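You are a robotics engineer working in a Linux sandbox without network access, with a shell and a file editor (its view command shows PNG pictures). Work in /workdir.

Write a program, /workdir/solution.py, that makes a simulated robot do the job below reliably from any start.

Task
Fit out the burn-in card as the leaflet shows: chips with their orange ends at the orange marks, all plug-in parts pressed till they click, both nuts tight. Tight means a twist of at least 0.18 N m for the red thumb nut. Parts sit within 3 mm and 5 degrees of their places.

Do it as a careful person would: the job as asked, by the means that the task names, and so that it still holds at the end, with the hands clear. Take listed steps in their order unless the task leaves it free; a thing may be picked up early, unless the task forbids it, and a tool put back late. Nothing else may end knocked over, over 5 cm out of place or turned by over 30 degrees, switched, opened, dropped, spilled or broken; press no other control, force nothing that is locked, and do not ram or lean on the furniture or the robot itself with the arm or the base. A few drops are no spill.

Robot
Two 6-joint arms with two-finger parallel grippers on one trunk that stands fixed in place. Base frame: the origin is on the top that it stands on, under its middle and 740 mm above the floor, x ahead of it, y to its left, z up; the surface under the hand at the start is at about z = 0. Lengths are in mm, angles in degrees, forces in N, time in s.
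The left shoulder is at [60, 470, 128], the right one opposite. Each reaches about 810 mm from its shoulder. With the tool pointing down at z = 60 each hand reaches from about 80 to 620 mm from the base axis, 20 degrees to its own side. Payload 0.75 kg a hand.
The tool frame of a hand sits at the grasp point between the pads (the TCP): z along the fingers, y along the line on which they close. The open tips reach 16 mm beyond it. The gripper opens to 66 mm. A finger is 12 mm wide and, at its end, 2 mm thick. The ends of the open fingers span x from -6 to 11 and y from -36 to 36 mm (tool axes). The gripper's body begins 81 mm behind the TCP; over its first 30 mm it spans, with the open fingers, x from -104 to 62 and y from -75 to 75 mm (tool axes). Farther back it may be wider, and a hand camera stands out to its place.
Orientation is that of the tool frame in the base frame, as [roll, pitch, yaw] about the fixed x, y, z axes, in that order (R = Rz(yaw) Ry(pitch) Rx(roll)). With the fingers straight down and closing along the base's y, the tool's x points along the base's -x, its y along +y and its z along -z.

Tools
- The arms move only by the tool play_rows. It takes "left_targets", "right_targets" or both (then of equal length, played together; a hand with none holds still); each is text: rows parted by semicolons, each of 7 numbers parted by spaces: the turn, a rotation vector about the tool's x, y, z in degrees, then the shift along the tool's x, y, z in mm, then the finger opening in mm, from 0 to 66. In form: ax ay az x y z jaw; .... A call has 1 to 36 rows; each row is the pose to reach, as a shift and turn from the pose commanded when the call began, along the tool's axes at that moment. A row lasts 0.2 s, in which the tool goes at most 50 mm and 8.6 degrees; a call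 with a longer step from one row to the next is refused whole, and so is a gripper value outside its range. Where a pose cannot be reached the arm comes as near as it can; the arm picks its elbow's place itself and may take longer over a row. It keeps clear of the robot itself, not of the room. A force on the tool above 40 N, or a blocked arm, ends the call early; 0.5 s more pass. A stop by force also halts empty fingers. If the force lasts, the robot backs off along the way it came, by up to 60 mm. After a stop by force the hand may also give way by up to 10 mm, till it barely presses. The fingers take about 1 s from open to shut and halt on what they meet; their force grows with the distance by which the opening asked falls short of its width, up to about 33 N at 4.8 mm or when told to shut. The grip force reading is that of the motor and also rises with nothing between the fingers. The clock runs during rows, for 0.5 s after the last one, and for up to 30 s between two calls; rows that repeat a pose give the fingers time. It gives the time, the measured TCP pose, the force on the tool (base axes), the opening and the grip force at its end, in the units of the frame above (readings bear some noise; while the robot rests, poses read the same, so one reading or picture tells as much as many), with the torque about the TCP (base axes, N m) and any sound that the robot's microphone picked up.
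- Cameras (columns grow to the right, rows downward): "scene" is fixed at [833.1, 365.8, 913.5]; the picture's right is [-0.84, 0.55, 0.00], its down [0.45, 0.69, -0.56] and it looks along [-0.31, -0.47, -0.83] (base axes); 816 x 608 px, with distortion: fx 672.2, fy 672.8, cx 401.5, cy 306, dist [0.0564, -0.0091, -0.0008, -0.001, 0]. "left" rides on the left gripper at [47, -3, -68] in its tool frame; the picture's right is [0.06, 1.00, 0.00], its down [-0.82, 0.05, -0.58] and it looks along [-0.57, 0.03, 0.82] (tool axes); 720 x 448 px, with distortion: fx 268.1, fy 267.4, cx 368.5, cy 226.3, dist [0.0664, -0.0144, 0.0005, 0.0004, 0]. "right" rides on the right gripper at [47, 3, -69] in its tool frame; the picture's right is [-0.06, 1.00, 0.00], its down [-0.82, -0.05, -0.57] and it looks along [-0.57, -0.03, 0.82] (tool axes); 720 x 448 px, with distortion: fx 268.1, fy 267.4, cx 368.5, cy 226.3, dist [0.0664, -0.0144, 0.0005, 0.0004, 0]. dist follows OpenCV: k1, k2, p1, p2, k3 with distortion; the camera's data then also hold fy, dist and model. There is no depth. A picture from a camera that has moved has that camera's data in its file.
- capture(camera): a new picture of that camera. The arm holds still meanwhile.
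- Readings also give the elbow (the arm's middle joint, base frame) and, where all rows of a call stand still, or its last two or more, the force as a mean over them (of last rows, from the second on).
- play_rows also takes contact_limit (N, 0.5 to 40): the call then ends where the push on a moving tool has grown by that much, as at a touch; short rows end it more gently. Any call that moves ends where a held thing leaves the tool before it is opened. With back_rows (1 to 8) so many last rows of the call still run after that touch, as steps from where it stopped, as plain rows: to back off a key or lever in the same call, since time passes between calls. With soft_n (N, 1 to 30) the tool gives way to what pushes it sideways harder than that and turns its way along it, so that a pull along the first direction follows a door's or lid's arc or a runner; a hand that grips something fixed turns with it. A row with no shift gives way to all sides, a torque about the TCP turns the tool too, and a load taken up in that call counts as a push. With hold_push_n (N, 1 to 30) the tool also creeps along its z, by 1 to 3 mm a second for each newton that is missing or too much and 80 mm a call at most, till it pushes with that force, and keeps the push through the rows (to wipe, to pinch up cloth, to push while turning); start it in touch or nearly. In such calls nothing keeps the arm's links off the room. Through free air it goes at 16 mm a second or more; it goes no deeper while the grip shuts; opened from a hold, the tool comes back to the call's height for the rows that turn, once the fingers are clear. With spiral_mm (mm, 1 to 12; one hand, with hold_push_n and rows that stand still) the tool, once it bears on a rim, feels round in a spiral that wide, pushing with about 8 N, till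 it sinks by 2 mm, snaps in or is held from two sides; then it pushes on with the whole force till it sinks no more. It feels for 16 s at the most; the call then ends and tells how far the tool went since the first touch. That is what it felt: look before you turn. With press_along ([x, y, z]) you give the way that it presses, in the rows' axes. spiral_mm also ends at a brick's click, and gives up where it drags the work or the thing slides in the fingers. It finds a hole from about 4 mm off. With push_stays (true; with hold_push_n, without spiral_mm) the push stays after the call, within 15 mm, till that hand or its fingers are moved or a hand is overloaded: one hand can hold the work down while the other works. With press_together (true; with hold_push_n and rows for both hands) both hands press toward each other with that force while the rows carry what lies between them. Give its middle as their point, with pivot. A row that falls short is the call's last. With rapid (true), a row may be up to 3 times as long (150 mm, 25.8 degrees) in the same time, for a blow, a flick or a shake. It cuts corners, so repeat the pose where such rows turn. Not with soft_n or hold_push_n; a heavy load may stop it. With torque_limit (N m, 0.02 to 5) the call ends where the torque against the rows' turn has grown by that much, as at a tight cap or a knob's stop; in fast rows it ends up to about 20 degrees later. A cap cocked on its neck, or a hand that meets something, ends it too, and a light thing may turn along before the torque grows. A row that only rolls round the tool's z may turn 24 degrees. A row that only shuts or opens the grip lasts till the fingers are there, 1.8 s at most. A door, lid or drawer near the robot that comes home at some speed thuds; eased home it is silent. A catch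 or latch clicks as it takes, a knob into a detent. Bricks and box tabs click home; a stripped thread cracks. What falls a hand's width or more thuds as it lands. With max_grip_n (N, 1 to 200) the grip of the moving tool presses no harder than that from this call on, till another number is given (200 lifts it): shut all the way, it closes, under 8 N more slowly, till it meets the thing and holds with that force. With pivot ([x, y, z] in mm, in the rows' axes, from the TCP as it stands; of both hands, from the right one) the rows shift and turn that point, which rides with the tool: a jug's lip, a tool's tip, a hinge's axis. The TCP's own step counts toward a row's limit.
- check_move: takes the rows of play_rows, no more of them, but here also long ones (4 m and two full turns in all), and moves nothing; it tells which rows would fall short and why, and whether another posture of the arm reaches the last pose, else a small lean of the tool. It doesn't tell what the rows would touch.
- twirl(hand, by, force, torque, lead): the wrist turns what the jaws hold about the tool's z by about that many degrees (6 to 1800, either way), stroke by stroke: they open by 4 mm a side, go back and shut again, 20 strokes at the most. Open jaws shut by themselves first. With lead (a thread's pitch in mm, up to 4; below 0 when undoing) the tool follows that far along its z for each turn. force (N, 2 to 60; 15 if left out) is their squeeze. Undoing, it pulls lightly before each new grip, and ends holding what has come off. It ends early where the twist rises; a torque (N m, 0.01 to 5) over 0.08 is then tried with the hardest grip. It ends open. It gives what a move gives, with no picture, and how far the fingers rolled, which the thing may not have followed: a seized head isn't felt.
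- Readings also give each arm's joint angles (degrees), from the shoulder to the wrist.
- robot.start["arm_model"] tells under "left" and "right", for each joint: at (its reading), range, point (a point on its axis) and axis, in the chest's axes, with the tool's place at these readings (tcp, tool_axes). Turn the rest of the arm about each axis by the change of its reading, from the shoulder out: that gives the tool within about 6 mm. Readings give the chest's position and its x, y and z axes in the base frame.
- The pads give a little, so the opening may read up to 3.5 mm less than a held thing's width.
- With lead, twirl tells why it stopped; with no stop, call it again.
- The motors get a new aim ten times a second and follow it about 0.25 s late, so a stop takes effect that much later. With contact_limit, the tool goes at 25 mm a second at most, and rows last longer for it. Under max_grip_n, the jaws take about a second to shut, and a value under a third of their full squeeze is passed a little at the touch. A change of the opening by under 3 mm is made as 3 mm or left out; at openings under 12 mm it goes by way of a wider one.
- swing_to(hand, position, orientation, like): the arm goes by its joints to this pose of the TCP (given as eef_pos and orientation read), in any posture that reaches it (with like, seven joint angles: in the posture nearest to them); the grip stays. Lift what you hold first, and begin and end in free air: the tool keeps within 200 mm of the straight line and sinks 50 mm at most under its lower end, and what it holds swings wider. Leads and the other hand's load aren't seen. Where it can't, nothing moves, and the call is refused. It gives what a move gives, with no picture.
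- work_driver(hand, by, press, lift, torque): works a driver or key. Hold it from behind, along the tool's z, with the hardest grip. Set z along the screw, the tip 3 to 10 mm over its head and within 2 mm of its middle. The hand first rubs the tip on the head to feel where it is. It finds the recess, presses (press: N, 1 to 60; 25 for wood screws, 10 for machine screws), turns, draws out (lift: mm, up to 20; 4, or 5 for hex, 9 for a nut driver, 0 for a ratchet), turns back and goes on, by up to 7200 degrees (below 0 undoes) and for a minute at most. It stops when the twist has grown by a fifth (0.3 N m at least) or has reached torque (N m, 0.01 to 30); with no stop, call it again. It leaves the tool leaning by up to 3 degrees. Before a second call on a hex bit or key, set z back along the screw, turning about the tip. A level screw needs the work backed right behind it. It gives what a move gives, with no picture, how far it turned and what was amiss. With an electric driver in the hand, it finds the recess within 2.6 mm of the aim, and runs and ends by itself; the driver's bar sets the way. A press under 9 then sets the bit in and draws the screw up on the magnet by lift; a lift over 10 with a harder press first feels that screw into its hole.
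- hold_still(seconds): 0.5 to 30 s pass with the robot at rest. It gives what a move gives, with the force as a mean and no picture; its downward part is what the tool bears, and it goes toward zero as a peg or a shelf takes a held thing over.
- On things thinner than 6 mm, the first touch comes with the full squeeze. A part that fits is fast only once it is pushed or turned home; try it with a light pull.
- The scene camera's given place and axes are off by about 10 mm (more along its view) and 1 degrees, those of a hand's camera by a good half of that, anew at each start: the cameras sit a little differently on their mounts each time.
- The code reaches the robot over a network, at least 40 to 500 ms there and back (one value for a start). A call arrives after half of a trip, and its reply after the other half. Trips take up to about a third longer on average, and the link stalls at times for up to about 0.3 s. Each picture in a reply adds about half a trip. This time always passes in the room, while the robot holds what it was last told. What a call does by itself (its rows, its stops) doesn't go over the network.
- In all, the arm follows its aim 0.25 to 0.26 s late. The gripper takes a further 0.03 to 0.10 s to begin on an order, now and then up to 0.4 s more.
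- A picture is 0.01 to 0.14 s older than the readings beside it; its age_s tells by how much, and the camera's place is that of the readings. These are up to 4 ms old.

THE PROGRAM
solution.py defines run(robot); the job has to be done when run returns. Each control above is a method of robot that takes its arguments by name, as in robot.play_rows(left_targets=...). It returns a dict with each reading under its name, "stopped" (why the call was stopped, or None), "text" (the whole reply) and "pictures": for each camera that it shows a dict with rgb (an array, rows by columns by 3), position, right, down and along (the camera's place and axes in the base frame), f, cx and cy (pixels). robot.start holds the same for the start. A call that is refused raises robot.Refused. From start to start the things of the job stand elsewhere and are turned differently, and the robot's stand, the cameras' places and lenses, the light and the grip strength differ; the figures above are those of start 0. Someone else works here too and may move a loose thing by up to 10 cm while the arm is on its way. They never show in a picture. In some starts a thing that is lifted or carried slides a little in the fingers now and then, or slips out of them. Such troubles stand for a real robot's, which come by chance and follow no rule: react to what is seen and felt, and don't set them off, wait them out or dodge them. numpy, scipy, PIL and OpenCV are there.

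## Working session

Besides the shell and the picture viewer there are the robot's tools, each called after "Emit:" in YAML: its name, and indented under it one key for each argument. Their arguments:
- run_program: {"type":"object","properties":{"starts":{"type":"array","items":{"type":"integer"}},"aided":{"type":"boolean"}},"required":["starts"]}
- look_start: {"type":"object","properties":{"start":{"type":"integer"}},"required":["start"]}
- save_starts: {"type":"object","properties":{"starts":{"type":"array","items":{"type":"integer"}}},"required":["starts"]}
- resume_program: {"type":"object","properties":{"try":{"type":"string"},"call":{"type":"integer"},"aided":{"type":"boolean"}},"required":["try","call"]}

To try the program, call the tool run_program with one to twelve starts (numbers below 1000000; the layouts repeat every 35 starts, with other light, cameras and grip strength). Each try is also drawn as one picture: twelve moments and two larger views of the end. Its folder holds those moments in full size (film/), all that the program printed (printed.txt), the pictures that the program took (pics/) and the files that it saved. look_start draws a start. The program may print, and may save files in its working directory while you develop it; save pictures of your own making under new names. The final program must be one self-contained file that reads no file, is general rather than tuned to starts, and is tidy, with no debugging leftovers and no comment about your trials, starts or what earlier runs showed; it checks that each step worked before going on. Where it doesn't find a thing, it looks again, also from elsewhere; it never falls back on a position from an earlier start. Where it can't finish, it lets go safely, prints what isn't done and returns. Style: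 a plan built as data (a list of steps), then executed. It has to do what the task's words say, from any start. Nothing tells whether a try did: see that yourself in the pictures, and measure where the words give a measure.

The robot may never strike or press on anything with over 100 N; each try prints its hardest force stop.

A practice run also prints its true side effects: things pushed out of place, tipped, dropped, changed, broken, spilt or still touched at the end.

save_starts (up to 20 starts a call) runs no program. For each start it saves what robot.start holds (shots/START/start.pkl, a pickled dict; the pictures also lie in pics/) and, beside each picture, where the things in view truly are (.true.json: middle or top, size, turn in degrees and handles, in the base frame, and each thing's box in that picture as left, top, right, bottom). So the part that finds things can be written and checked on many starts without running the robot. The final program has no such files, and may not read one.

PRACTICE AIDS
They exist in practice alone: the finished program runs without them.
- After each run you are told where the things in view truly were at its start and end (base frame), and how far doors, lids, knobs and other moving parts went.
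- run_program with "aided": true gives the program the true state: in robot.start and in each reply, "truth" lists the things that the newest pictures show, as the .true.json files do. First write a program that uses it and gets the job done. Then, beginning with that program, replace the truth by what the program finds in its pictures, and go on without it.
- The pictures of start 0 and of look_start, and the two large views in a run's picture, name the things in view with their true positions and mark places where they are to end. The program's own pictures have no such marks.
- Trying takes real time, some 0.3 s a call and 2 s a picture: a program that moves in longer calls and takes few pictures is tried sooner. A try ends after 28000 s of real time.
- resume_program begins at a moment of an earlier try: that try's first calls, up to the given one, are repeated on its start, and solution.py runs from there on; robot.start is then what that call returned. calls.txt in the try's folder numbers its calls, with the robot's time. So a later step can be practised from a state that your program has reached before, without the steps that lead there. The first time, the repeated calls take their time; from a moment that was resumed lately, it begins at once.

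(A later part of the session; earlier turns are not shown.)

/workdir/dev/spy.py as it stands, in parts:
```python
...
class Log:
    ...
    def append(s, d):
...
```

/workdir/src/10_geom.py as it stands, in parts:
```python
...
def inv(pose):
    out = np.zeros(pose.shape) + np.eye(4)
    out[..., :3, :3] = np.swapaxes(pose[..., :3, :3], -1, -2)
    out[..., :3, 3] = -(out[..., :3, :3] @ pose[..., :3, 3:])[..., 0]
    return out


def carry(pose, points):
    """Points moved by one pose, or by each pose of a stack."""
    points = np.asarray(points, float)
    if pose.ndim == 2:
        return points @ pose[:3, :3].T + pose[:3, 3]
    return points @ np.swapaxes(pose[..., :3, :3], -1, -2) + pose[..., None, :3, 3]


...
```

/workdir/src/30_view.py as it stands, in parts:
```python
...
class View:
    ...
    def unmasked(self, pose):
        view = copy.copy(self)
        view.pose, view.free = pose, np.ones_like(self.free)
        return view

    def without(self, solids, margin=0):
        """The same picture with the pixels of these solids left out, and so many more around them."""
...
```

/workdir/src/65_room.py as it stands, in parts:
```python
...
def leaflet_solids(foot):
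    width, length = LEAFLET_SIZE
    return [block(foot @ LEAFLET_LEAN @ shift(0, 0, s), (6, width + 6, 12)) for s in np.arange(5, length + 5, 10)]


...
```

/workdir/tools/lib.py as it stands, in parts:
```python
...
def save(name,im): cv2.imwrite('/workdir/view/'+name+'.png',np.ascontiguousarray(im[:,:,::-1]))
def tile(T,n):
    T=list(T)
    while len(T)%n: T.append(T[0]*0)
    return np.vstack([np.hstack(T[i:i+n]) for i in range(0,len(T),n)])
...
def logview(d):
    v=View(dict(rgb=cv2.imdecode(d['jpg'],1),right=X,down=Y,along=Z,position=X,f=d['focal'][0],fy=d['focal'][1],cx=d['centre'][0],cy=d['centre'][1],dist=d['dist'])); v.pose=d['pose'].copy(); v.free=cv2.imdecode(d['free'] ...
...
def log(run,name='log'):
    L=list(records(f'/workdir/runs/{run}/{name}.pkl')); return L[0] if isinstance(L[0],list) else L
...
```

```bash
cd /workdir/tools; cat > leafchk.py <<'E'
from lib import *
T=[]
for run in ['024_start2','024_start13','024_start16','024_start21']:
    L=log(run); room=[d for d in L if d.get('tag')=='room'][0]; solid=np.vstack(leaflet_solids(room['leaflet']))
    n=ch=0
    for d in L:
        if d.get('tag')!='view': continue
        v=logview(d); n+=1
        if carry(inv(v.pose),solid)[:,2].min()>5: continue
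        w=v.unmasked(v.pose).without([solid],2); fr=1-w.free.mean()
        if fr>.01:
            ch+=1
            if ch%6==1 and len(T)<12:
                im=v.rgb.copy(); im[w.free==0]=im[w.free==0]//2+np.array([120,0,120],np.uint8); T.append(cv2.resize(im,None,fx=.5,fy=.5))
    print(run,n,ch)
save('a',tile(T,4))
E
python3 leafchk.py
```

```text
024_start2 241 107
024_start13 336 155
024_start16 317 170
024_start21 237 113
```

View /workdir/view/a.png

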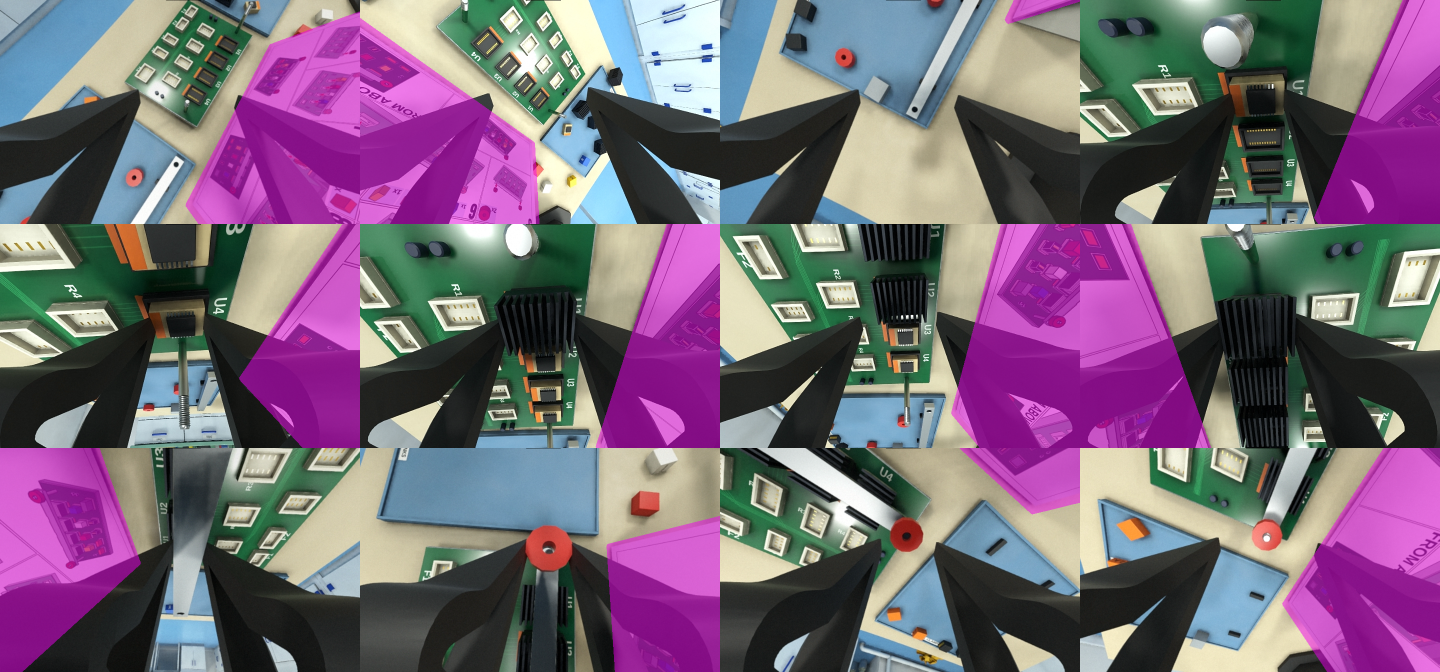

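Emit:
run_program:
  starts: [48,49,51,53,57,23,24,25,26,27,28,29]
  aided: true

```text
start 48: the program ran to its end; ended at 2916 s after 1801 calls; force stops 0; side effects: none; picture: runs/025_start48/film.png
truly, at the start (base frame, mm): burn-in card middle [475.0, -70.0, 46.0], turned 90.0 degrees; heat sink middle [483.0, -483.0, 22.0], turned 91.0 degrees; heat sink middle [470.0, -414.0, 22.0], turned 146.0 degrees; heat sink middle [552.0, -345.0, 22.0], turned 107.0 degrees; heat sink middle [644.0, -353.0, 25.0], turned 67.0 degrees; clamp bar middle [380.0, 240.0, 21.0], turned 90.0 degrees; chip carrier middle [596.0, -466.0, 16.0], turned -72.0 degrees; chip carrier middle [539.0, -417.0, 16.0], turned 27.0 degrees; chip carrier middle [499.0, -279.0, 16.0], turned 97.0 degrees; chip carrier middle [570.0, -269.0, 16.0], turned 45.0 degrees; yellow load module middle [272.0, -360.0, 9.0], turned -128.0 degrees; red load module middle [384.0, -391.0, 17.0], turned 164.0 degrees; white load module middle [412.0, -331.0, 17.0], turned -3.0 degrees; blue load module middle [369.0, -437.0, 17.0], turned -1.0 degrees; orange fuse holder middle [533.0, 161.0, 15.0], turned 86.0 degrees; orange fuse holder middle [541.0, 333.0, 15.0], turned 33.0 degrees
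truly, at the end (base frame, mm): burn-in card middle [475.0, -70.0, 46.0], turned 90.0 degrees; heat sink middle [419.0, 5.0, 48.0], turned 90.0 degrees; heat sink middle [419.0, -95.0, 48.0], turned -90.0 degrees; heat sink middle [420.0, -145.0, 48.0], turned -89.0 degrees; heat sink middle [420.0, -45.0, 48.0], turned 90.0 degrees; clamp bar middle [419.0, -71.0, 67.0], turned -90.0 degrees; yellow load module middle [483.0, -145.0, 39.0], turned 90.0 degrees; red load module middle [483.0, -95.0, 39.0], turned -91.0 degrees; white load module middle [483.0, -46.0, 39.0], turned -91.0 degrees; blue load module middle [483.0, 5.0, 39.0], turned -91.0 degrees; orange fuse holder middle [539.0, -170.0, 38.0], turned -90.0 degrees; orange fuse holder middle [539.0, -128.0, 38.0], turned 90.0 degrees; black shorting plug middle [539.0, -78.0, 38.0], turned -91.0 degrees; black shorting plug middle [539.0, -36.0, 38.0], turned 90.0 degrees; grey relay middle [538.0, 23.0, 42.0], turned 90.0 degrees; red thumb nut middle [420.0, -188.0, 80.0], turned -135.0 degrees
1484 K1 the relay has slid too far in the fingers
ok [] calls 1801 sim 2915 real 3638 cpu 223

start 49: the program ran to its end; ended at 2535 s after 1570 calls; force stops 0; side effects: none; picture: runs/025_start49/film.png
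truly, at the start (base frame, mm): burn-in card middle [475.0, -70.0, 46.0], turned 90.0 degrees; heat sink middle [512.0, -514.0, 25.0], turned -158.0 degrees; heat sink middle [533.0, -440.0, 22.0], turned -118.0 degrees; heat sink middle [491.0, -348.0, 22.0], turned 91.0 degrees; heat sink middle [490.0, -282.0, 22.0], turned 91.0 degrees; clamp bar middle [392.0, 250.0, 21.0], turned 90.0 degrees; chip carrier middle [613.0, -473.0, 16.0], turned -52.0 degrees; chip carrier middle [557.0, -340.0, 16.0], turned 125.0 degrees; chip carrier middle [615.0, -343.0, 16.0], turned -136.0 degrees; chip carrier middle [437.0, -438.0, 16.0], turned -105.0 degrees; yellow load module middle [382.0, -425.0, 17.0], turned -76.0 degrees; red load module middle [409.0, -385.0, 17.0], turned 124.0 degrees; white load module middle [400.0, -308.0, 17.0], turned 15.0 degrees; blue load module middle [248.0, -380.0, 9.0], turned 81.0 degrees; orange fuse holder middle [617.0, 213.0, 15.0], turned -85.0 degrees; orange fuse holder middle [457.0, 179.0, 15.0], turned -58.0 degrees
truly, at the end (base frame, mm): burn-in card middle [475.0, -70.0, 46.0], turned 90.0 degrees; heat sink middle [420.0, 5.0, 48.0], turned -90.0 degrees; heat sink middle [420.0, -46.0, 48.0], turned -90.0 degrees; heat sink middle [419.0, -95.0, 48.0], turned 90.0 degrees; heat sink middle [420.0, -145.0, 48.0], turned 90.0 degrees; clamp bar middle [420.0, -71.0, 67.0], turned -90.0 degrees; chip carrier middle [420.0, 5.0, 32.0], turned 90.0 degrees; chip carrier middle [420.0, -145.0, 32.0], turned 90.0 degrees; chip carrier middle [420.0, -45.0, 32.0], turned 90.0 degrees; yellow load module middle [483.0, -145.0, 39.0], turned 90.0 degrees; red load module middle [483.0, -95.0, 39.0], turned -90.0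 degrees; white load module middle [483.0, -45.0, 39.0], turned -89.0 degrees; blue load module middle [248.0, -380.0, 9.0], turned 81.0 degrees; orange fuse holder middle [539.0, -128.0, 38.0], turned 90.0 degrees; orange fuse holder middle [539.0, -170.0, 38.0], turned -91.0 degrees; black shorting plug middle [539.0, -79.0, 38.0], turned -90.0 degrees
1018 R4 the right arm did not get where it was sent
1028 R4 the right arm did not get where it was sent
1038 R4 the right arm did not get where it was sent
1048 R4 the right arm did not get where it was sent
1389 J1 the shorting plug is not where it was
1394 J1 the shorting plug is not where it was
FAILED ['R4'] calls 1570 sim 2535 real 3321 cpu 225

start 51: the program ran to its end; ended at 2837 s after 1753 calls; force stops 0; side effects: none; picture: runs/025_start51/film.png
truly, at the start (base frame, mm): burn-in card middle [475.0, -70.0, 46.0], turned 90.0 degrees; heat sink middle [435.0, -365.0, 22.0], turned -89.0 degrees; heat sink middle [501.0, -431.0, 22.0], turned 90.0 degrees; heat sink middle [562.0, -351.0, 22.0], turned -37.0 degrees; heat sink middle [615.0, -272.0, 25.0], turned -4.0 degrees; clamp bar middle [383.0, 264.0, 21.0], turned 87.0 degrees; chip carrier middle [586.0, -495.0, 16.0], turned 90.0 degrees; chip carrier middle [586.0, -431.0, 16.0], turned 90.0 degrees; chip carrier middle [514.0, -507.0, 16.0], turned -44.0 degrees; chip carrier middle [465.0, -481.0, 16.0], turned -171.0 degrees; yellow load module middle [264.0, -333.0, 9.0], turned -93.0 degrees; red load module middle [402.0, -312.0, 17.0], turned 17.0 degrees; white load module middle [291.0, -404.0, 9.0], turned -64.0 degrees; blue load module middle [372.0, -455.0, 17.0], turned 1.0 degrees; orange fuse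 holder middle [629.0, 302.0, 15.0], turned -132.0 degrees; orange fuse holder middle [609.0, 210.0, 15.0], turned 52.0 degrees
truly, at the end (base frame, mm): burn-in card middle [475.0, -69.0, 46.0], turned 89.0 degrees; heat sink middle [419.0, -144.0, 48.0], turned -90.0 degrees; heat sink middle [421.0, 6.0, 48.0], turned 89.0 degrees; heat sink middle [420.0, -43.0, 48.0], turned 90.0 degrees; heat sink middle [420.0, -94.0, 48.0], turned 90.0 degrees; clamp bar middle [421.0, -68.0, 67.0], turned -91.0 degrees; yellow load module middle [483.0, -144.0, 39.0], turned 89.0 degrees; red load module middle [483.0, -94.0, 39.0], turned -90.0 degrees; white load module middle [484.0, -44.0, 40.0], turned -91.0 degrees; blue load module middle [484.0, 6.0, 39.0], turned -90.0 degrees; orange fuse holder middle [539.0, -127.0, 38.0], turned -91.0 degrees; orange fuse holder middle [539.0, -169.0, 38.0], turned -91.0 degrees; black shorting plug middle [539.0, -77.0, 38.0], turned -91.0 degrees; black shorting plug middle [540.0, -36.0, 38.0], turned -91.0 degrees; grey relay middle [540.0, 25.0, 42.0], turned 89.0 degrees; red thumb nut middle [419.0, -186.0, 80.0], turned -167.0 degrees
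ok [] calls 1753 sim 2836 real 3508 cpu 188

start 53: the program ran to its end; ended at 3419 s after 1744 calls; force stops 0; side effects: none; picture: runs/025_start53/film.png
truly, at the start (base frame, mm): burn-in card middle [475.0, -70.0, 46.0], turned 90.0 degrees; heat sink middle [486.0, -482.0, 22.0], turned -46.0 degrees; heat sink middle [510.0, -411.0, 22.0], turned 93.0 degrees; heat sink middle [442.0, -401.0, 22.0], turned -148.0 degrees; heat sink middle [571.0, -522.0, 22.0], turned 168.0 degrees; clamp bar middle [372.0, 250.0, 21.0], turned 91.0 degrees; chip carrier middle [457.0, -333.0, 16.0], turned 75.0 degrees; chip carrier middle [587.0, -324.0, 16.0], turned -26.0 degrees; chip carrier middle [637.0, -333.0, 16.0], turned -5.0 degrees; chip carrier middle [592.0, -259.0, 16.0], turned -85.0 degrees; yellow load module middle [388.0, -408.0, 17.0], turned -33.0 degrees; red load module middle [316.0, -372.0, 9.0], turned -114.0 degrees; white load module middle [380.0, -317.0, 17.0], turned -65.0 degrees; blue load module middle [210.0, -318.0, 9.0], turned 92.0 degrees; orange fuse holder middle [594.0, 335.0, 15.0], turned 29.0 degrees; orange fuse holder middle [598.0, 373.0, 15.0], turned -172.0 degrees
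truly, at the end (base frame, mm): burn-in card middle [475.0, -70.0, 46.0], turned 90.0 degrees; heat sink middle [420.0, -46.0, 48.0], turned 90.0 degrees; heat sink middle [420.0, -95.0, 48.0], turned 90.0 degrees; heat sink middle [419.0, -146.0, 48.0], turned -90.0 degrees; heat sink middle [419.0, 5.0, 48.0], turned -90.0 degrees; clamp bar middle [420.0, -71.0, 67.0], turned -90.0 degrees; chip carrier middle [420.0, -145.0, 32.0], turned 90.0 degrees; chip carrier middle [420.0, 5.0, 32.0], turned 90.0 degrees; chip carrier middle [420.0, -95.0, 32.0], turned 90.0 degrees; yellow load module middle [483.0, -145.0, 39.0], turned 90.0 degrees; red load module middle [483.0, -95.0, 39.0], turned -90.0 degrees; white load module middle [483.0, -45.0, 39.0], turned -90.0 degrees; blue load module middle [483.0, 5.0, 39.0], turned -90.0 degrees; orange fuse holder middle [539.0, -170.0, 38.0], turned -91.0 degrees; orange fuse holder middle [539.0, -128.0, 38.0], turned -90.0 degrees; black shorting plug middle [539.0, -79.0, 38.0], turned -90.0 degrees
128 U2 a part is not where it was
ok [] calls 1744 sim 3418 real 4093 cpu 258

start 57: the program ran to its end; ended at 3155 s after 1915 calls; force stops 0; side effects: none; picture: runs/025_start57/film.png
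truly, at the start (base frame, mm): burn-in card middle [425.0, -70.0, 46.0], turned 90.0 degrees; heat sink middle [426.0, -507.0, 25.0], turned -170.0 degrees; heat sink middle [586.0, -276.0, 25.0], turned -102.0 degrees; heat sink middle [431.0, -309.0, 22.0], turned -38.0 degrees; heat sink middle [445.0, -414.0, 22.0], turned -55.0 degrees; clamp bar middle [330.0, 240.0, 21.0], turned 90.0 degrees; chip carrier middle [554.0, -483.0, 16.0], turned 46.0 degrees; chip carrier middle [503.0, -264.0, 16.0], turned -65.0 degrees; chip carrier middle [518.0, -327.0, 16.0], turned 159.0 degrees; chip carrier middle [366.0, -475.0, 16.0], turned 160.0 degrees; yellow load module middle [347.0, -387.0, 17.0], turned 29.0 degrees; red load module middle [235.0, -443.0, 9.0], turned 140.0 degrees; white load module middle [226.0, -367.0, 9.0], turned -141.0 degrees; blue load module middle [317.0, -344.0, 17.0], turned -102.0 degrees; orange fuse holder middle [510.0, 128.0, 15.0], turned 29.0 degrees; orange fuse holder middle [463.0, 156.0, 15.0], turned 39.0 degrees
truly, at the end (base frame, mm): burn-in card middle [425.0, -71.0, 46.0], turned 90.0 degrees; heat sink middle [371.0, 5.0, 48.0], turned -90.0 degrees; heat sink middle [371.0, -95.0, 48.0], turned -90.0 degrees; heat sink middle [370.0, -145.0, 48.0], turned 90.0 degrees; heat sink middle [370.0, -46.0, 48.0], turned 90.0 degrees; clamp bar middle [370.0, -71.0, 67.0], turned -90.0 degrees; chip carrier middle [370.0, -46.0, 32.0], turned 90.0 degrees; yellow load module middle [433.0, -146.0, 39.0], turned 91.0 degrees; red load module middle [433.0, -96.0, 39.0], turned 91.0 degrees; white load module middle [433.0, -46.0, 39.0], turned -91.0 degrees; blue load module middle [433.0, 4.0, 39.0], turned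 -90.0 degrees; orange fuse holder middle [489.0, -171.0, 38.0], turned -89.0 degrees; orange fuse holder middle [489.0, -129.0, 38.0], turned 90.0 degrees; black shorting plug middle [489.0, -79.0, 38.0], turned 90.0 degrees; black shorting plug middle [489.0, -37.0, 38.0], turned -89.0 degrees; grey relay middle [489.0, 23.0, 42.0], turned 90.0 degrees
1856 J2 the shorting plug has slid too far in the fingers
ok [] calls 1915 sim 3154 real 3967 cpu 235

start 23: the program ran to its end; ended at 3482 s after 2120 calls; force stops 7, the hardest at 40 N; side effects: none; picture: runs/025_start23/film.png
truly, at the start (base frame, mm): burn-in card middle [475.0, -70.0, 46.0], turned 90.0 degrees; heat sink middle [496.0, -506.0, 25.0], turned -141.0 degrees; heat sink middle [640.0, -281.0, 25.0], turned 51.0 degrees; heat sink middle [495.0, -342.0, 22.0], turned 90.0 degrees; heat sink middle [401.0, -467.0, 22.0], turned 117.0 degrees; clamp bar middle [407.0, 257.0, 21.0], turned 88.0 degrees; chip carrier middle [516.0, -400.0, 16.0], turned -106.0 degrees; chip carrier middle [580.0, -407.0, 16.0], turned 90.0 degrees; chip carrier middle [556.0, -329.0, 16.0], turned -178.0 degrees; chip carrier middle [506.0, -280.0, 16.0], turned -169.0 degrees; yellow load module middle [354.0, -301.0, 24.0], turned 69.0 degrees; red load module middle [263.0, -374.0, 9.0], turned -1.0 degrees; white load module middle [410.0, -285.0, 22.0], turned 90.0 degrees; blue load module middle [404.0, -392.0, 17.0], turned 55.0 degrees; orange fuse holder middle [485.0, 142.0, 15.0], turned 119.0 degrees; orange fuse holder middle [566.0, 191.0, 15.0], turned 52.0 degrees
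truly, at the end (base frame, mm): burn-in card middle [475.0, -71.0, 46.0], turned 90.0 degrees; heat sink middle [420.0, 5.0, 48.0], turned -90.0 degrees; heat sink middle [420.0, -95.0, 48.0], turned 90.0 degrees; heat sink middle [420.0, -146.0, 48.0], turned 90.0 degrees; heat sink middle [420.0, -45.0, 48.0], turned -90.0 degrees; clamp bar middle [420.0, -71.0, 67.0], turned -90.0 degrees; yellow load module middle [483.0, -146.0, 39.0], turned 90.0 degrees; red load module middle [483.0, -96.0, 39.0], turned -90.0 degrees; white load module middle [483.0, -46.0, 39.0], turned -90.0 degrees; blue load module middle [483.0, 4.0, 39.0], turned -90.0 degrees; orange fuse holder middle [539.0, -170.0, 38.0], turned -90.0 degrees; orange fuse holder middle [260.0, 316.0, 7.0], turned 28.0 degrees; black shorting plug middle [539.0, -79.0, 38.0], turned -90.0 degrees; black shorting plug middle [537.0, -61.0, 36.0], turned -90.0 degrees; grey relay middle [539.0, 23.0, 42.0], turned 90.0 degrees; red thumb nut middle [420.0, -189.0, 80.0], turned 169.0 degrees
748 S1 the thumb nut is not where it was
1500 F2 the left arm was  5 (left hand): the force on the tool passed it
1516 F2 the left arm was  4 (left hand): the force on the tool passed it
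1531 F2 the left arm was  4 (left hand): the force on the tool passed it
1546 F2 the left arm was  4 (left hand): the force on the tool passed it
1561 K1 the left arm was  4 (left hand): the force on the tool passed it
1576 K1 the left arm was  5 (left hand): the force on the tool passed it
1867 J2 the shorting plug meets something over its place
1933 J2 the shorting plug meets something over its place
2017 J2 the shorting plug meets something over its place
2118 J2 the shorting plug does not click into J2
FAILED ['F2', 'J2'] calls 2120 sim 3482 real 4382 cpu 212

start 24: the program ran to its end; ended at 3148 s after 1787 calls; force stops 0; side effects: none; picture: runs/025_start24/film.png
truly, at the start (base frame, mm): burn-in card middle [475.0, -120.0, 46.0], turned 90.0 degrees; heat sink middle [490.0, -572.0, 22.0], turned -39.0 degrees; heat sink middle [495.0, -458.0, 22.0], turned 90.0 degrees; heat sink middle [563.0, -436.0, 22.0], turned -15.0 degrees; heat sink middle [528.0, -326.0, 22.0], turned 40.0 degrees; clamp bar middle [380.0, 190.0, 21.0], turned 90.0 degrees; chip carrier middle [558.0, -526.0, 16.0], turned 3.0 degrees; chip carrier middle [620.0, -457.0, 16.0], turned 163.0 degrees; chip carrier middle [425.0, -387.0, 16.0], turned 44.0 degrees; chip carrier middle [621.0, -344.0, 16.0], turned 96.0 degrees; yellow load module middle [372.0, -339.0, 17.0], turned 108.0 degrees; red load module middle [246.0, -416.0, 9.0], turned -175.0 degrees; white load module middle [410.0, -335.0, 22.0], turned 90.0 degrees; blue load module middle [308.0, -451.0, 9.0], turned 141.0 degrees; orange fuse holder middle [539.0, 176.0, 15.0], turned -84.0 degrees; orange fuse holder middle [604.0, 97.0, 15.0], turned -23.0 degrees
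truly, at the end (base frame, mm): burn-in card middle [474.0, -120.0, 46.0], turned 90.0 degrees; heat sink middle [419.0, -45.0, 48.0], turned 89.0 degrees; heat sink middle [419.0, -145.0, 48.0], turned 90.0 degrees; heat sink middle [420.0, -94.0, 48.0], turned 90.0 degrees; heat sink middle [420.0, -194.0, 48.0], turned 90.0 degrees; clamp bar middle [419.0, -120.0, 67.0], turned -90.0 degrees; yellow load module middle [482.0, -195.0, 39.0], turned 89.0 degrees; red load module middle [482.0, -145.0, 39.0], turned 90.0 degrees; white load module middle [483.0, -95.0, 39.0], turned 90.0 degrees; blue load module middle [482.0, -45.0, 39.0], turned -91.0 degrees; orange fuse holder middle [538.0, -178.0, 38.0], turned -90.0 degrees; orange fuse holder middle [538.0, -220.0, 38.0], turned -90.0 degrees; black shorting plug middle [538.0, -128.0, 38.0], turned -90.0 degrees; black shorting plug middle [612.0, 301.0, 15.0], turned -117.0 degrees; grey relay middle [539.0, -26.0, 42.0], turned -90.0 degrees; red thumb nut middle [419.0, -238.0, 80.0], turned -105.0 degrees
1776 J2 no hand can get at the shorting plug
1779 J2 no hand can get at the shorting plug
1782 J2 no hand can get at the shorting plug
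1785 J2 no hand can get at the shorting plug
FAILED ['J2'] calls 1787 sim 3148 real 3774 cpu 210

start 25: the program ran to its end; ended at 2766 s after 1653 calls; force stops 0; side effects: none; picture: runs/025_start25/film.png
truly, at the start (base frame, mm): burn-in card middle [425.0, -20.0, 46.0], turned 90.0 degrees; heat sink middle [401.0, -424.0, 22.0], turned -4.0 degrees; heat sink middle [473.0, -246.0, 22.0], turned -115.0 degrees; heat sink middle [407.0, -303.0, 22.0], turned 69.0 degrees; heat sink middle [469.0, -434.0, 22.0], turned 133.0 degrees; clamp bar middle [335.0, 302.0, 21.0], turned 88.0 degrees; chip carrier middle [587.0, -420.0, 16.0], turned 32.0 degrees; chip carrier middle [553.0, -360.0, 16.0], turned 93.0 degrees; chip carrier middle [577.0, -309.0, 16.0], turned 152.0 degrees; chip carrier middle [547.0, -233.0, 16.0], turned 93.0 degrees; yellow load module middle [352.0, -305.0, 17.0], turned 95.0 degrees; red load module middle [265.0, -297.0, 9.0], turned 133.0 degrees; white load module middle [183.0, -367.0, 9.0], turned -179.0 degrees; blue load module middle [340.0, -252.0, 17.0], turned -61.0 degrees; orange fuse holder middle [401.0, 400.0, 15.0], turned 93.0 degrees; orange fuse holder middle [457.0, 408.0, 15.0], turned 27.0 degrees
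truly, at the end (base frame, mm): burn-in card middle [425.0, -20.0, 46.0], turned 90.0 degrees; heat sink middle [370.0, 5.0, 48.0], turned 90.0 degrees; heat sink middle [369.0, -95.0, 48.0], turned -90.0 degrees; heat sink middle [369.0, -46.0, 48.0], turned 90.0 degrees; heat sink middle [369.0, 54.0, 48.0], turned 90.0 degrees; clamp bar middle [370.0, -21.0, 67.0], turned -90.0 degrees; chip carrier middle [370.0, 5.0, 32.0], turned 90.0 degrees; chip carrier middle [370.0, -45.0, 32.0], turned 90.0 degrees; yellow load module middle [433.0, -95.0, 39.0], turned 90.0 degrees; red load module middle [433.0, -45.0, 39.0], turned 90.0 degrees; white load module middle [433.0, 5.0, 39.0], turned -90.0 degrees; blue load module middle [433.0, 55.0, 39.0], turned -89.0 degrees; orange fuse holder middle [489.0, -120.0, 38.0], turned -90.0 degrees; orange fuse holder middle [489.0, -78.0, 38.0], turned -90.0 degrees; black shorting plug middle [489.0, -28.0, 38.0], turned 90.0 degrees; black shorting plug middle [489.0, 14.0, 38.0], turned 90.0 degrees
288  of U2 the heat sink is not where it was
ok [] calls 1653 sim 2766 real 3633 cpu 216

start 26: the program ran to its end; ended at 3109 s after 1858 calls; force stops 0; side effects: none; picture: runs/025_start26/film.png
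truly, at the start (base frame, mm): burn-in card middle [475.0, -170.0, 46.0], turned 90.0 degrees; heat sink middle [484.0, -603.0, 25.0], turned -170.0 degrees; heat sink middle [468.0, -527.0, 22.0], turned 122.0 degrees; heat sink middle [429.0, -441.0, 22.0], turned 48.0 degrees; heat sink middle [503.0, -331.0, 22.0], turned 180.0 degrees; clamp bar middle [364.0, 166.0, 21.0], turned 93.0 degrees; chip carrier middle [611.0, -577.0, 16.0], turned -73.0 degrees; chip carrier middle [580.0, -507.0, 16.0], turned 90.0 degrees; chip carrier middle [619.0, -463.0, 16.0], turned 84.0 degrees; chip carrier middle [558.0, -371.0, 16.0], turned -76.0 degrees; yellow load module middle [397.0, -501.0, 17.0], turned -58.0 degrees; red load module middle [410.0, -565.0, 22.0], turned 90.0 degrees; white load module middle [410.0, -385.0, 22.0], turned 90.0 degrees; blue load module middle [267.0, -421.0, 9.0], turned -160.0 degrees; orange fuse holder middle [513.0, 115.0, 15.0], turned 114.0 degrees; orange fuse holder middle [478.0, 66.0, 15.0], turned 18.0 degrees
truly, at the end (base frame, mm): burn-in card middle [474.0, -170.0, 46.0], turned 90.0 degrees; heat sink middle [419.0, -96.0, 48.0], turned -90.0 degrees; heat sink middle [419.0, -146.0, 48.0], turned -90.0 degrees; heat sink middle [420.0, -195.0, 48.0], turned 90.0 degrees; heat sink middle [419.0, -245.0, 48.0], turned -90.0 degrees; clamp bar middle [419.0, -171.0, 67.0], turned 90.0 degrees; chip carrier middle [419.0, -95.0, 32.0], turned 90.0 degrees; yellow load module middle [483.0, -245.0, 39.0], turned 90.0 degrees; red load module middle [483.0, -195.0, 39.0], turned -90.0 degrees; white load module middle [482.0, -145.0, 39.0], turned 90.0 degrees; blue load module middle [482.0, -95.0, 39.0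], turned -90.0 degrees; orange fuse holder middle [539.0, -228.0, 38.0], turned -90.0 degrees; orange fuse holder middle [539.0, -270.0, 38.0], turned -90.0 degrees; black shorting plug middle [538.0, -178.0, 38.0], turned -90.0 degrees; black shorting plug middle [538.0, -136.0, 38.0], turned -90.0 degrees; grey relay middle [538.0, -76.0, 42.0], turned 90.0 degrees
478  studs a part is not where it was
535  studs the right arm was  6 (right hand): the held thing left the tool;
ok [] calls 1858 sim 3109 real 3754 cpu 230

start 27: the program ran to its end; ended at 3221 s after 1832 calls; force stops 0; side effects: none; picture: runs/025_start27/film.png
truly, at the start (base frame, mm): burn-in card middle [475.0, -120.0, 46.0], turned 90.0 degrees; heat sink middle [481.0, -513.0, 22.0], turned 95.0 degrees; heat sink middle [467.0, -433.0, 22.0], turned -144.0 degrees; heat sink middle [433.0, -343.0, 22.0], turned -96.0 degrees; heat sink middle [612.0, -509.0, 22.0], turned 180.0 degrees; clamp bar middle [380.0, 190.0, 21.0], turned 90.0 degrees; chip carrier middle [547.0, -533.0, 16.0], turned -12.0 degrees; chip carrier middle [580.0, -457.0, 16.0], turned 90.0 degrees; chip carrier middle [571.0, -407.0, 16.0], turned -123.0 degrees; chip carrier middle [572.0, -347.0, 16.0], turned 36.0 degrees; yellow load module middle [233.0, -399.0, 9.0], turned -110.0 degrees; red load module middle [410.0, -515.0, 22.0], turned 90.0 degrees; white load module middle [294.0, -417.0, 9.0], turned 1.0 degrees; blue load module middle [365.0, -459.0, 17.0], turned 74.0 degrees; orange fuse holder middle [536.0, 123.0, 15.0], turned -133.0 degrees; orange fuse holder middle [432.0, 206.0, 15.0], turned 65.0 degrees
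truly, at the end (base frame, mm): burn-in card middle [479.0, -116.0, 46.0], turned 88.0 degrees; heat sink middle [425.0, -90.0, 48.0], turned -93.0 degrees; heat sink middle [423.0, -140.0, 48.0], turned -92.0 degrees; heat sink middle [422.0, -190.0, 48.0], turned -92.0 degrees; heat sink middle [427.0, -40.0, 48.0], turned -92.0 degrees; clamp bar middle [425.0, -114.0, 67.0], turned -92.0 degrees; chip carrier middle [425.0, -89.0, 32.0], turned 87.0 degrees; chip carrier middle [424.0, -139.0, 32.0], turned 88.0 degrees; chip carrier middle [422.0, -189.0, 32.0], turned 88.0 degrees; yellow load module middle [485.0, -192.0, 39.0], turned 88.0 degrees; red load module middle [486.0, -142.0, 39.0], turned -92.0 degrees; white load module middle [488.0, -92.0, 39.0], turned -92.0 degrees; blue load module middle [491.0, -42.0, 39.0], turned -93.0 degrees; orange fuse holder middle [540.0, -219.0, 38.0], turned 88.0 degrees; orange fuse holder middle [541.0, -177.0, 38.0], turned -92.0 degrees; black shorting plug middle [543.0, -127.0, 38.0], turned -92.0 degrees
770 2 down the fingers met something beside the nut
771 2 down the right arm was  8 (right hand): the arm was blocked (upper ar
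ok [] calls 1832 sim 3220 real 3887 cpu 231

start 28: the program ran to its end; ended at 2956 s after 1566 calls; force stops 0; side effects: none; picture: runs/025_start28/film.png
truly, at the start (base frame, mm): burn-in card middle [475.0, -70.0, 46.0], turned 90.0 degrees; heat sink middle [435.0, -495.0, 22.0], turned 144.0 degrees; heat sink middle [646.0, -390.0, 25.0], turned -122.0 degrees; heat sink middle [646.0, -501.0, 25.0], turned 59.0 degrees; heat sink middle [487.0, -298.0, 22.0], turned 1.0 degrees; clamp bar middle [402.0, 245.0, 21.0], turned 94.0 degrees; chip carrier middle [540.0, -476.0, 16.0], turned -50.0 degrees; chip carrier middle [540.0, -315.0, 16.0], turned 174.0 degrees; chip carrier middle [587.0, -373.0, 16.0], turned 88.0 degrees; chip carrier middle [470.0, -409.0, 16.0], turned 0.0 degrees; yellow load module middle [417.0, -370.0, 22.0], turned 88.0 degrees; red load module middle [267.0, -348.0, 9.0], turned -70.0 degrees; white load module middle [419.0, -310.0, 22.0], turned 88.0 degrees; blue load module middle [401.0, -409.0, 17.0], turned -147.0 degrees; orange fuse holder middle [472.0, 326.0, 15.0], turned 109.0 degrees; orange fuse holder middle [461.0, 187.0, 15.0], turned 62.0 degrees
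truly, at the end (base frame, mm): burn-in card middle [475.0, -70.0, 46.0], turned 90.0 degrees; heat sink middle [420.0, -45.0, 48.0], turned -90.0 degrees; heat sink middle [420.0, -95.0, 48.0], turned -90.0 degrees; heat sink middle [419.0, 4.0, 48.0], turned 90.0 degrees; heat sink middle [419.0, -145.0, 48.0], turned 90.0 degrees; clamp bar middle [420.0, -71.0, 67.0], turned -90.0 degrees; chip carrier middle [420.0, 5.0, 32.0], turned 90.0 degrees; chip carrier middle [420.0, -45.0, 32.0], turned 90.0 degrees; chip carrier middle [420.0, -145.0, 32.0], turned 90.0 degrees; yellow load module middle [483.0, -145.0, 39.0], turned 90.0 degrees; red load module middle [483.0, -95.0, 39.0], turned -91.0 degrees; white load module middle [483.0, -45.0, 39.0], turned 90.0 degrees; blue load module middle [483.0, 5.0, 39.0], turned -91.0 degrees; orange fuse holder middle [539.0, -129.0, 38.0], turned -90.0 degrees; orange fuse holder middle [539.0, -170.0, 38.0], turned 90.0 degrees; black shorting plug middle [539.0, -79.0, 38.0], turned -90.0 degrees
76 U1 the chip is not where it was
ok [] calls 1566 sim 2955 real 3579 cpu 168

start 29: the program ran to its end; ended at 3507 s after 1850 calls; force stops 1, the hardest at 40 N; side effects: none; picture: runs/025_start29/film.png
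truly, at the start (base frame, mm): burn-in card middle [475.0, -170.0, 46.0], turned 90.0 degrees; heat sink middle [495.0, -574.0, 22.0], turned 90.0 degrees; heat sink middle [658.0, -464.0, 22.0], turned -104.0 degrees; heat sink middle [469.0, -447.0, 22.0], turned 71.0 degrees; heat sink middle [596.0, -371.0, 22.0], turned 59.0 degrees; clamp bar middle [409.0, 155.0, 21.0], turned 89.0 degrees; chip carrier middle [606.0, -558.0, 16.0], turned -91.0 degrees; chip carrier middle [574.0, -451.0, 16.0], turned -166.0 degrees; chip carrier middle [398.0, -581.0, 16.0], turned 84.0 degrees; chip carrier middle [530.0, -519.0, 16.0], turned -125.0 degrees; yellow load module middle [397.0, -500.0, 17.0], turned 24.0 degrees; red load module middle [377.0, -446.0, 17.0], turned -143.0 degrees; white load module middle [410.0, -385.0, 22.0], turned 90.0 degrees; blue load module middle [292.0, -458.0, 9.0], turned 172.0 degrees; orange fuse holder middle [561.0, 44.0, 15.0], turned 127.0 degrees; orange fuse holder middle [514.0, 105.0, 15.0], turned 109.0 degrees
truly, at the end (base frame, mm): burn-in card middle [475.0, -170.0, 46.0], turned 90.0 degrees; heat sink middle [419.0, -95.0, 48.0], turned -90.0 degrees; heat sink middle [420.0, -145.0, 48.0], turned -90.0 degrees; heat sink middle [420.0, -194.0, 48.0], turned 90.0 degrees; heat sink middle [420.0, -244.0, 48.0], turned 90.0 degrees; clamp bar middle [419.0, -171.0, 67.0], turned 90.0 degrees; yellow load module middle [483.0, -245.0, 39.0], turned 90.0 degrees; red load module middle [483.0, -195.0, 39.0], turned 90.0 degrees; white load module middle [483.0, -145.0, 39.0], turned 90.0 degrees; blue load module middle [483.0, -95.0, 39.0], turned 91.0 degrees; orange fuse holder middle [539.0, -270.0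, 38.0], turned -89.0 degrees; orange fuse holder middle [539.0, -228.0, 38.0], turned 91.0 degrees; black shorting plug middle [538.0, -178.0, 38.0], turned 90.0 degrees; black shorting plug middle [539.0, -136.0, 38.0], turned -90.0 degrees; grey relay middle [538.0, -76.0, 42.0], turned -90.0 degrees; red thumb nut middle [419.0, -288.0, 80.0], turned -21.0 degrees
104 U1 the right arm was  11 (right hand): the held thing left the tool
272 U3 the right arm was  15 (right hand): the held thing left the tool
344 U3 the right arm was  4 (right hand): the force on the tool passed 
473  of U1 the right arm was  6 (right hand): the held thing left the tool;
534  of U2 the heat sink is not where it was
1473 F2 the fuse holder is not where it was
ok [] calls 1850 sim 3506 real 3979 cpu 235
```

```bash
cd /workdir/tools; cat tr.sh; grep -l Traceback ../runs/025*/trace.txt; ./tr.sh 025_start49 995 1050; cat cl.py
```

```text
#!/bin/bash
# tr.sh RUN a b [pattern to drop]
awk -v a=$2 -v b=$3 '$1>=a && $1<=b' /workdir/runs/$1/trace.txt | grep -v "TEXT${4:+\|$4}" | sed 's/ [0-9]*s  */ /; s/note what=//; s/  */ /g; s/\[ /[/g' | cut -c1-${W:-130}
998 line hop=(0, 0) error=[0.1 0.3 2.7 -0.2 0. 0.1]
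1002 touch below=1.1 error=[-0.4 -0.2 -1.1 -0.2 0.9 0.2]
1004 hold [-0.4 0.2 0.6 -0.4 -0. 0.5] [-0.4 0.1 0.8 -0.3 -0.6 0.4] [(16, 19), (16, 19)]
1004 touch below=2.1 corner=1.7 error=[-0.6 -0.3 -2.1 0.2 1. -0. ] clicked=False
1005 press force=14 strayed=[0.1 -0.1 -0.8] read=[7.8 4.7 19.7] clicked=False
1006 press force=18 strayed=[0.2 0.1 -1.4] read=[7.7 3.7 24.3] clicked=False
1007 press force=21 strayed=[-0. -0.1 -4.4] read=[1.4 1.7 23.5] clicked=True
1007 pressed left=0.9 clicked=True
1010 == blue load module at R4
1014 refit blue l n2 m0.85 tilt0 [268.8 -351.6 9. ] moved 1
1014 label kind=blue load module sharpness=[0.7 0.4 1.5 -0.6] contrast=[0. 0. 44. 0.]
1014 move blue load module [268.8 -351.6 8.8] z [-0.2 -1. -0. ] right w28 [0. 3. 6.] 45>45 c2.2 final
1018 MISHAP the right arm did not get where it was sent
1018 == recover
1019 == blue load module at R4
1023 refit blue l n1 m0.54 tilt6 [267.6 -348.9 5.5] moved 5
1025 refit blue l n2 m0.79 tilt1 [269.1 -351.9 9.3] moved 5
1025 move blue load module [269.1 -351.9 8.8] z [-0.2 -1. -0. ] right w28 [0. 3. 6.] 45>45 c2.2 final
1028 MISHAP the right arm did not get where it was sent
1028 == recover
1029 == blue load module at R4
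1033 refit blue l n1 m0.58 tilt5 [267.7 -349.1 5.6] moved 4
1035 refit blue l n2 m0.77 tilt1 [269. -351.8 9.1] moved 5
1035 move blue load module [269. -351.8 8.8] z [-0.2 -1. -0. ] right w28 [0. 3. 6.] 45>45 c2.2 final
1038 MISHAP the right arm did not get where it was sent
1038 == recover
1039 == blue load module at R4
1043 refit blue l n1 m0.81 tilt1 [268.8 -351.2 8.2] moved 1
1045 refit blue l n2 m0.79 tilt1 [268.8 -351.7 9.1] moved 1
1045 label kind=blue load module sharpness=[-0.6 0.6 0.7 0.8] contrast=[1. 0. 1. 35.]
1045 move blue load module [268.8 -351.7 8.8] z [-0.2 -1. -0. ] right w28 [0. -3. 6.] 45>45 c2.2 final
1048 MISHAP the right arm did not get where it was sent
1048 == recover
1049 == fuse holder at F1
from lib import *
# cl.py RUN a b
prev=None
for d in log(sys.argv[1],'calls'):
    if int(sys.argv[2])<=d['n']<=int(sys.argv[3]):
        A=d['aims']; f=lambda v:' '.join('%6.2f'%x if abs(x)>.005 else '     .' for x in v)
        da=A[-1]-prev['aims'][-1] if prev is not None and prev['side']==d['side'] else A[-1]*np.nan
        print(d['n'],'%-14s'%d['extra'].split('<')[1][:14],len(A),'da',f(da),'|dq',f(d['q']-d['q0']),'|lag',f(A[-1]-d['q']),'| tip',np.round(carry(d['tool'],TIP),1))
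    prev=d
```

```bash
cd /workdir; cat src/70_planner.py
```

```text
# ---------------------------------------------------------------- choosing hands and grasps

HOVER = 42.  # how high over a part the hand stops to look
GAPE = 10.  # how much wider than a part the fingers open
REGRASP_COST = 1.
PAD = np.array([(x, 0, z) for z in range(-20, 17) for x in range(-16, 17)
                if -1.5 - .36 * (16.5 - z) < x < 8.3 + .2 * (16.5 - z)])


def upward(pose):
    """That axis of a pose which points up most."""
    axis = np.abs(pose[2, :3]).argmax()
    return pose[:3, axis] * np.sign(pose[2, axis])


def obscurity(kind, grasp):
    """How poorly the camera shows the tilt of a held part, for seeing no more than one face of it."""
    return .3 * ramp(np.abs(unit(carry(grasp, SIGHT[:3, 3]))).max(), .95, .98) * (kind is not BAR)


@dataclass
class Grasps:
    """Ways to hold a part: poses of the tool in the part's frame, the widths held, and how poor each hold is."""
    poses: np.ndarray
    widths: np.ndarray
    flaws: np.ndarray

    @staticmethod
    @functools.cache
    def of(kind):
        """A round part is held on the axis about which the wrist rolls, others by the middle of the fingertips."""
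        poses, widths, flaws = [], [], []
        step, tip = (5, TIP * Z) if kind.sides > 4 else (15, TIP)
        sideways = (0,) if kind.sides > 4 else range(-60, 61, 15) if kind is BAR else (-3, 0, 3)
        for axis in kind.closings:
            across, along = np.delete(np.eye(3), axis, 0)
            face = kind.size * (1, max(np.tan(np.pi / kind.sides), .4), 1) / 2 + 1e-6
            for way, angle, u, v in itertools.product((1, -1), range(0, 360, step), sideways, (-3, 0, 2, 6)):
                closing = way * np.eye(3)[axis]
                pose = frame(np.cross(closing, along), closing, along, u * across + v * along) @ turn(1, angle) @ shift(-tip)
                pad = carry(pose, PAD)
                pad = pad[(np.abs(pad) < face).all(1)]
                if len(pad) >= 35 and (np.abs(carry(pose, HAND_BODY)) > kind.size / 2 + 12).any(1).all():
                    poses.append(pose)
                    widths.append(kind.size[axis])
                    flaws.append(.6 * (1 - ramp(len(pad), 35, 170)) + .04 * np.linalg.norm(pad.mean(0)[:2]) + obscurity(kind, pose))
        return Grasps(np.array(poses), np.array(widths), np.array(flaws))

    @staticmethod
    def pokes(kind):
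        """Poses of the shut fingertips on a part's top, with their lower corner at its middle."""
        yaw, lean = (v.ravel() for v in np.meshgrid(np.arange(0, 360, 15), np.arange(-45, 46, 5)))
        corner = TIP - 4 * np.sign(lean)[:, None] * X
        poses = shift(0, 0, kind.solid(np.eye(4))[:, 2].max()) @ turn(2, yaw) @ turn(1, 180 + lean) @ shift(-corner)
        return Grasps(poses, 0 * yaw, .1 * np.abs(np.sin(np.radians(yaw))))


def hold_costs(arm, space, poses, grasps, care, among=True):
    """How awkward each grasp is at each pose of a part; infinite where the arm cannot take it.

    `care` tells how much a steady, upright hand matters there.
    """
    ups = np.array([upward(pose) for pose in poses])
    costs = np.full((len(poses), len(grasps.poses)), np.inf)
    closing, pointing = (np.einsum("pi,pij,gj->pg", ups, poses[:, :3, :3], grasps.poses[:, :3, axis]) for axis in (1, 2))
    for width in np.unique(grasps.widths):
        which, how = np.nonzero((np.abs(closing) < .2) & (pointing < -.45) & (grasps.widths == width) & among)
        tools = poses[which] @ grasps.poses[how]
        q = arm.model.joints(tools)
        which, how, tools, q = (column[within_limits(q, 2)] for column in (which, how, tools, q))
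        above = arm.model.joints(shift(HOVER * ups[which]) @ tools)
        good = within_limits(above, 2) & (np.abs(q - above).max(1) < 40)
        which, how, q, above = which[good], how[good], q[good], above[good]
        frames, fingers = arm.model.frames(q), finger_points(min(width + GAPE, OPEN), width)
        room = space.clearance(frames, fingers, 2)
        strain = (ramp(np.minimum(q[:, 4], above[:, 4]), 30, 8) + ramp(np.minimum(q[:, 2], above[:, 2]), 30, 20)
                  + .5 * ramp(np.abs(q[:, 3]), 60, 150) + .2 * ramp(np.abs(q[:, 5]), 90, 170))
        lean, slant = (np.degrees(np.arccos(np.clip(-frames[-1][:, 2, :3] @ way, -1, 1))) for way in (Z, unit(Z - .58 * X)))
        cramped = space.above(carry(frames[-1], fingers), 5) < -3
        middles, eyes = poses[which, :3, 3], (frames[-1] @ SIGHT)[:, :3, 3]
        hidden = space.above(middles[:, None] + np.linspace(.2, 1, 9)[:, None] * (eyes - middles)[:, None], 2) < 0
        unsteady = (lean / 45) ** 2 + (q[:, 3] / 90) ** 2 + 2.5 * stretch(q) + .6 * hidden
        awkward = .4 * cramped + .6 * strain + care * unsteady + .1 * (slant / 45) ** 2
        costs[which, how] = np.where(room > 0, awkward, np.inf)
    return costs + grasps.flaws / 2


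def resting_poses(kind, spots, rests):
    """The poses in which a part may be set down at each spot, given the ways in which it is to lie."""
    yaws = np.arange(0, 180, 5) if kind is BAR else np.arange(0, 360, 30)
    ways = kind.set_on((turn(2, yaws)[:, None] @ rests).reshape(-1, 4, 4), 0)
    return (shift(spots)[:, None] @ ways).reshape(-1, 4, 4)


@dataclass
class Move:
    """One carry of a part: the grasp in its frame, and the pose that it is brought to."""
    arm: Arm
    grasp: np.ndarray
    width: float
    place: np.ndarray
    final: bool
    cost: float


def plan_move(arms, space, part, goals, places, care):
    """The first carry of the cheapest series that brings a part to one of the goals, or None.

    The part may be set down at `places` on its way, to be taken anew by the same hand or the other.
    """
    kind, grasps = part.kind, Grasps.of(part.kind)
    count = len(grasps.poses)

    def costs(poses, weight=.25, among=np.ones(2 * count, bool)):
        return np.hstack([hold_costs(arm, space, poses, grasps, weight, among[k * count:][:count])
                          for k, arm in enumerate(arms)]).astype(np.float32)

    def move(state, place, final, cost):
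        twin = kind.equals[starts[:, state].argmin()]
        return Move(arms[state // count], twin @ grasps.poses[state % count], grasps.widths[state % count],
                    place @ inv(twin), final, cost)

    starts, ends = costs(part.pose @ kind.equals), costs(goals, care)
    first, last = starts.min(0), ends.min(0)
    state = (first + last).argmin()
    best = move(state, goals[ends[:, state].argmin()], True, (first + last)[state])
    useful = np.isfinite(first) | np.isfinite(last)
    handy = np.tile(grasps.flaws < np.median(grasps.flaws), 2)
    table = np.full((len(places), 2 * count), np.inf, np.float32)
    for regrasps, among in ((1, useful), (3, handy & ~useful)):
        if not len(places) or best.cost <= first.min() + last.min() + min(regrasps, 2) * REGRASP_COST + .6:
            break
        table = np.minimum(table, np.vstack([costs(some, among=among) for some in np.split(places, range(36, len(places), 36))]))
        onward = last
        for _ in range(regrasps):
            onward = table + (table + np.minimum(last, onward.reshape(-1, 2 * count).min(0))).min(1, keepdims=True) + REGRASP_COST
        totals = first + onward
        place, state = np.unravel_index(totals.argmin(), totals.shape)
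        if totals[place, state] < best.cost:
            best = move(state, places[place], False, totals[place, state])
    return best if np.isfinite(best.cost) else None
```

```bash
cd /workdir/tools; awk '$1>=1014 && $1<=1019' ../runs/025_start49/trace.txt | cut -c1-600; python3 cl.py 025_start49 1012 1020; python3 - <<'E'
from lib import *
for d in log('025_start49','calls'):
    if 1013<=d['n']<=1018: print(d['n'],d['extra'],d['q0'],d['q'],d['aims'][-1],d['force'],len(d['aims']))
E
```

```text
1014 1620s   refit blue l n2 m0.85 tilt0 [ 268.8 -351.6    9. ] moved 1
1014 1620s   label kind=blue load module sharpness=[ 0.7  0.4  1.5 -0.6] contrast=[ 0.  0. 44.  0.]
1014 1620s move blue load module [ 268.8 -351.6    8.8] z [-0.2 -1.  -0. ] right w28 [0. 3. 6.] 45>45 c2.2 final
1018 1628s MISHAP the right arm did not get where it was sent
1018 1628s == recover
1019 1630s == blue load module at R4
1013 drop_follow    10 da -37.56 -30.05  37.99  36.24 -24.38 -43.94 |dq -37.45 -30.87  38.46  36.12 -24.11 -43.85 |lag  -0.15   0.53  -0.45   0.14   0.20      . | tip [ 262.6 -378.1   44.5]
1015 drop_follow    20 da   2.15   5.63  -2.11   3.99   2.73 133.21 |dq   1.87   6.23  -1.62   3.95   2.40 132.77 |lag   0.13  -0.07  -0.93   0.19   0.54   0.45 | tip [ 269.8 -358.2   48.7]
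1017 drop_follow    3 da  -0.45   0.95   3.01   6.84  -8.36 -13.97 |dq   0.01   0.25   1.05   3.09  -3.77  -5.97 |lag  -0.33   0.64   1.02   3.93  -4.05  -7.54 | tip [ 278.8 -361.4   42.8]
1018 drop_follow    2 da  -0.05   1.03   0.25   0.10  -0.25  -0.14 |dq   0.04   0.73   0.07  -0.63   0.49   1.26 |lag  -0.42   0.94   1.20   4.67  -4.79  -8.94 | tip [ 274.6 -360.    40.7]
1019 drop_follow    7 da   0.42 -10.80  -6.06  -9.86  13.67  20.75 |dq  -0.40  -9.24  -3.47  -5.24   8.51  11.40 |lag   0.39  -0.62  -1.39   0.05   0.37   0.41 | tip [ 273.4 -360.6   81. ]
1020 drop_follow    2 da  -0.03  -0.60      .      .      .      . |dq   0.05  -0.98  -0.04  -0.03   0.11   0.25 |lag   0.31  -0.25  -1.35   0.07   0.25   0.16 | tip [ 274.  -360.7   83.8]
1013 follow<drop_follow<travel [ 14.6   10.91 118.29   7.72  83.72 -43.83] [-22.84 -19.96 156.75  43.84  59.61 -87.68] [-23.   -19.42 156.3   43.99  59.81 -87.67] [ 1.4 -0.3  3.3] 10
1015 follow<drop_follow<travel [-22.84 -19.96 156.75  43.84  59.61 -87.68] [-20.97 -13.73 155.13  47.79  62.01  45.09] [-20.84 -13.8  154.2   47.98  62.54  45.54] [-4.4  1.1 -1.4] 20
1017 follow<drop_follow<approach [-20.97 -13.73 155.13  47.79  62.01  45.09] [-20.96 -13.48 156.18  50.89  58.23  39.12] [-21.29 -12.85 157.21  54.82  54.18  31.57] [ 1.4 -0.7  4.4] 3
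1018 follow<drop_follow<approach [-20.96 -13.48 156.18  50.89  58.23  39.12] [-20.93 -12.75 156.25  50.25  58.73  40.37] [-21.35 -11.82 157.46  54.92  53.93  31.43] [0.5 0.2 3.6] 2
```

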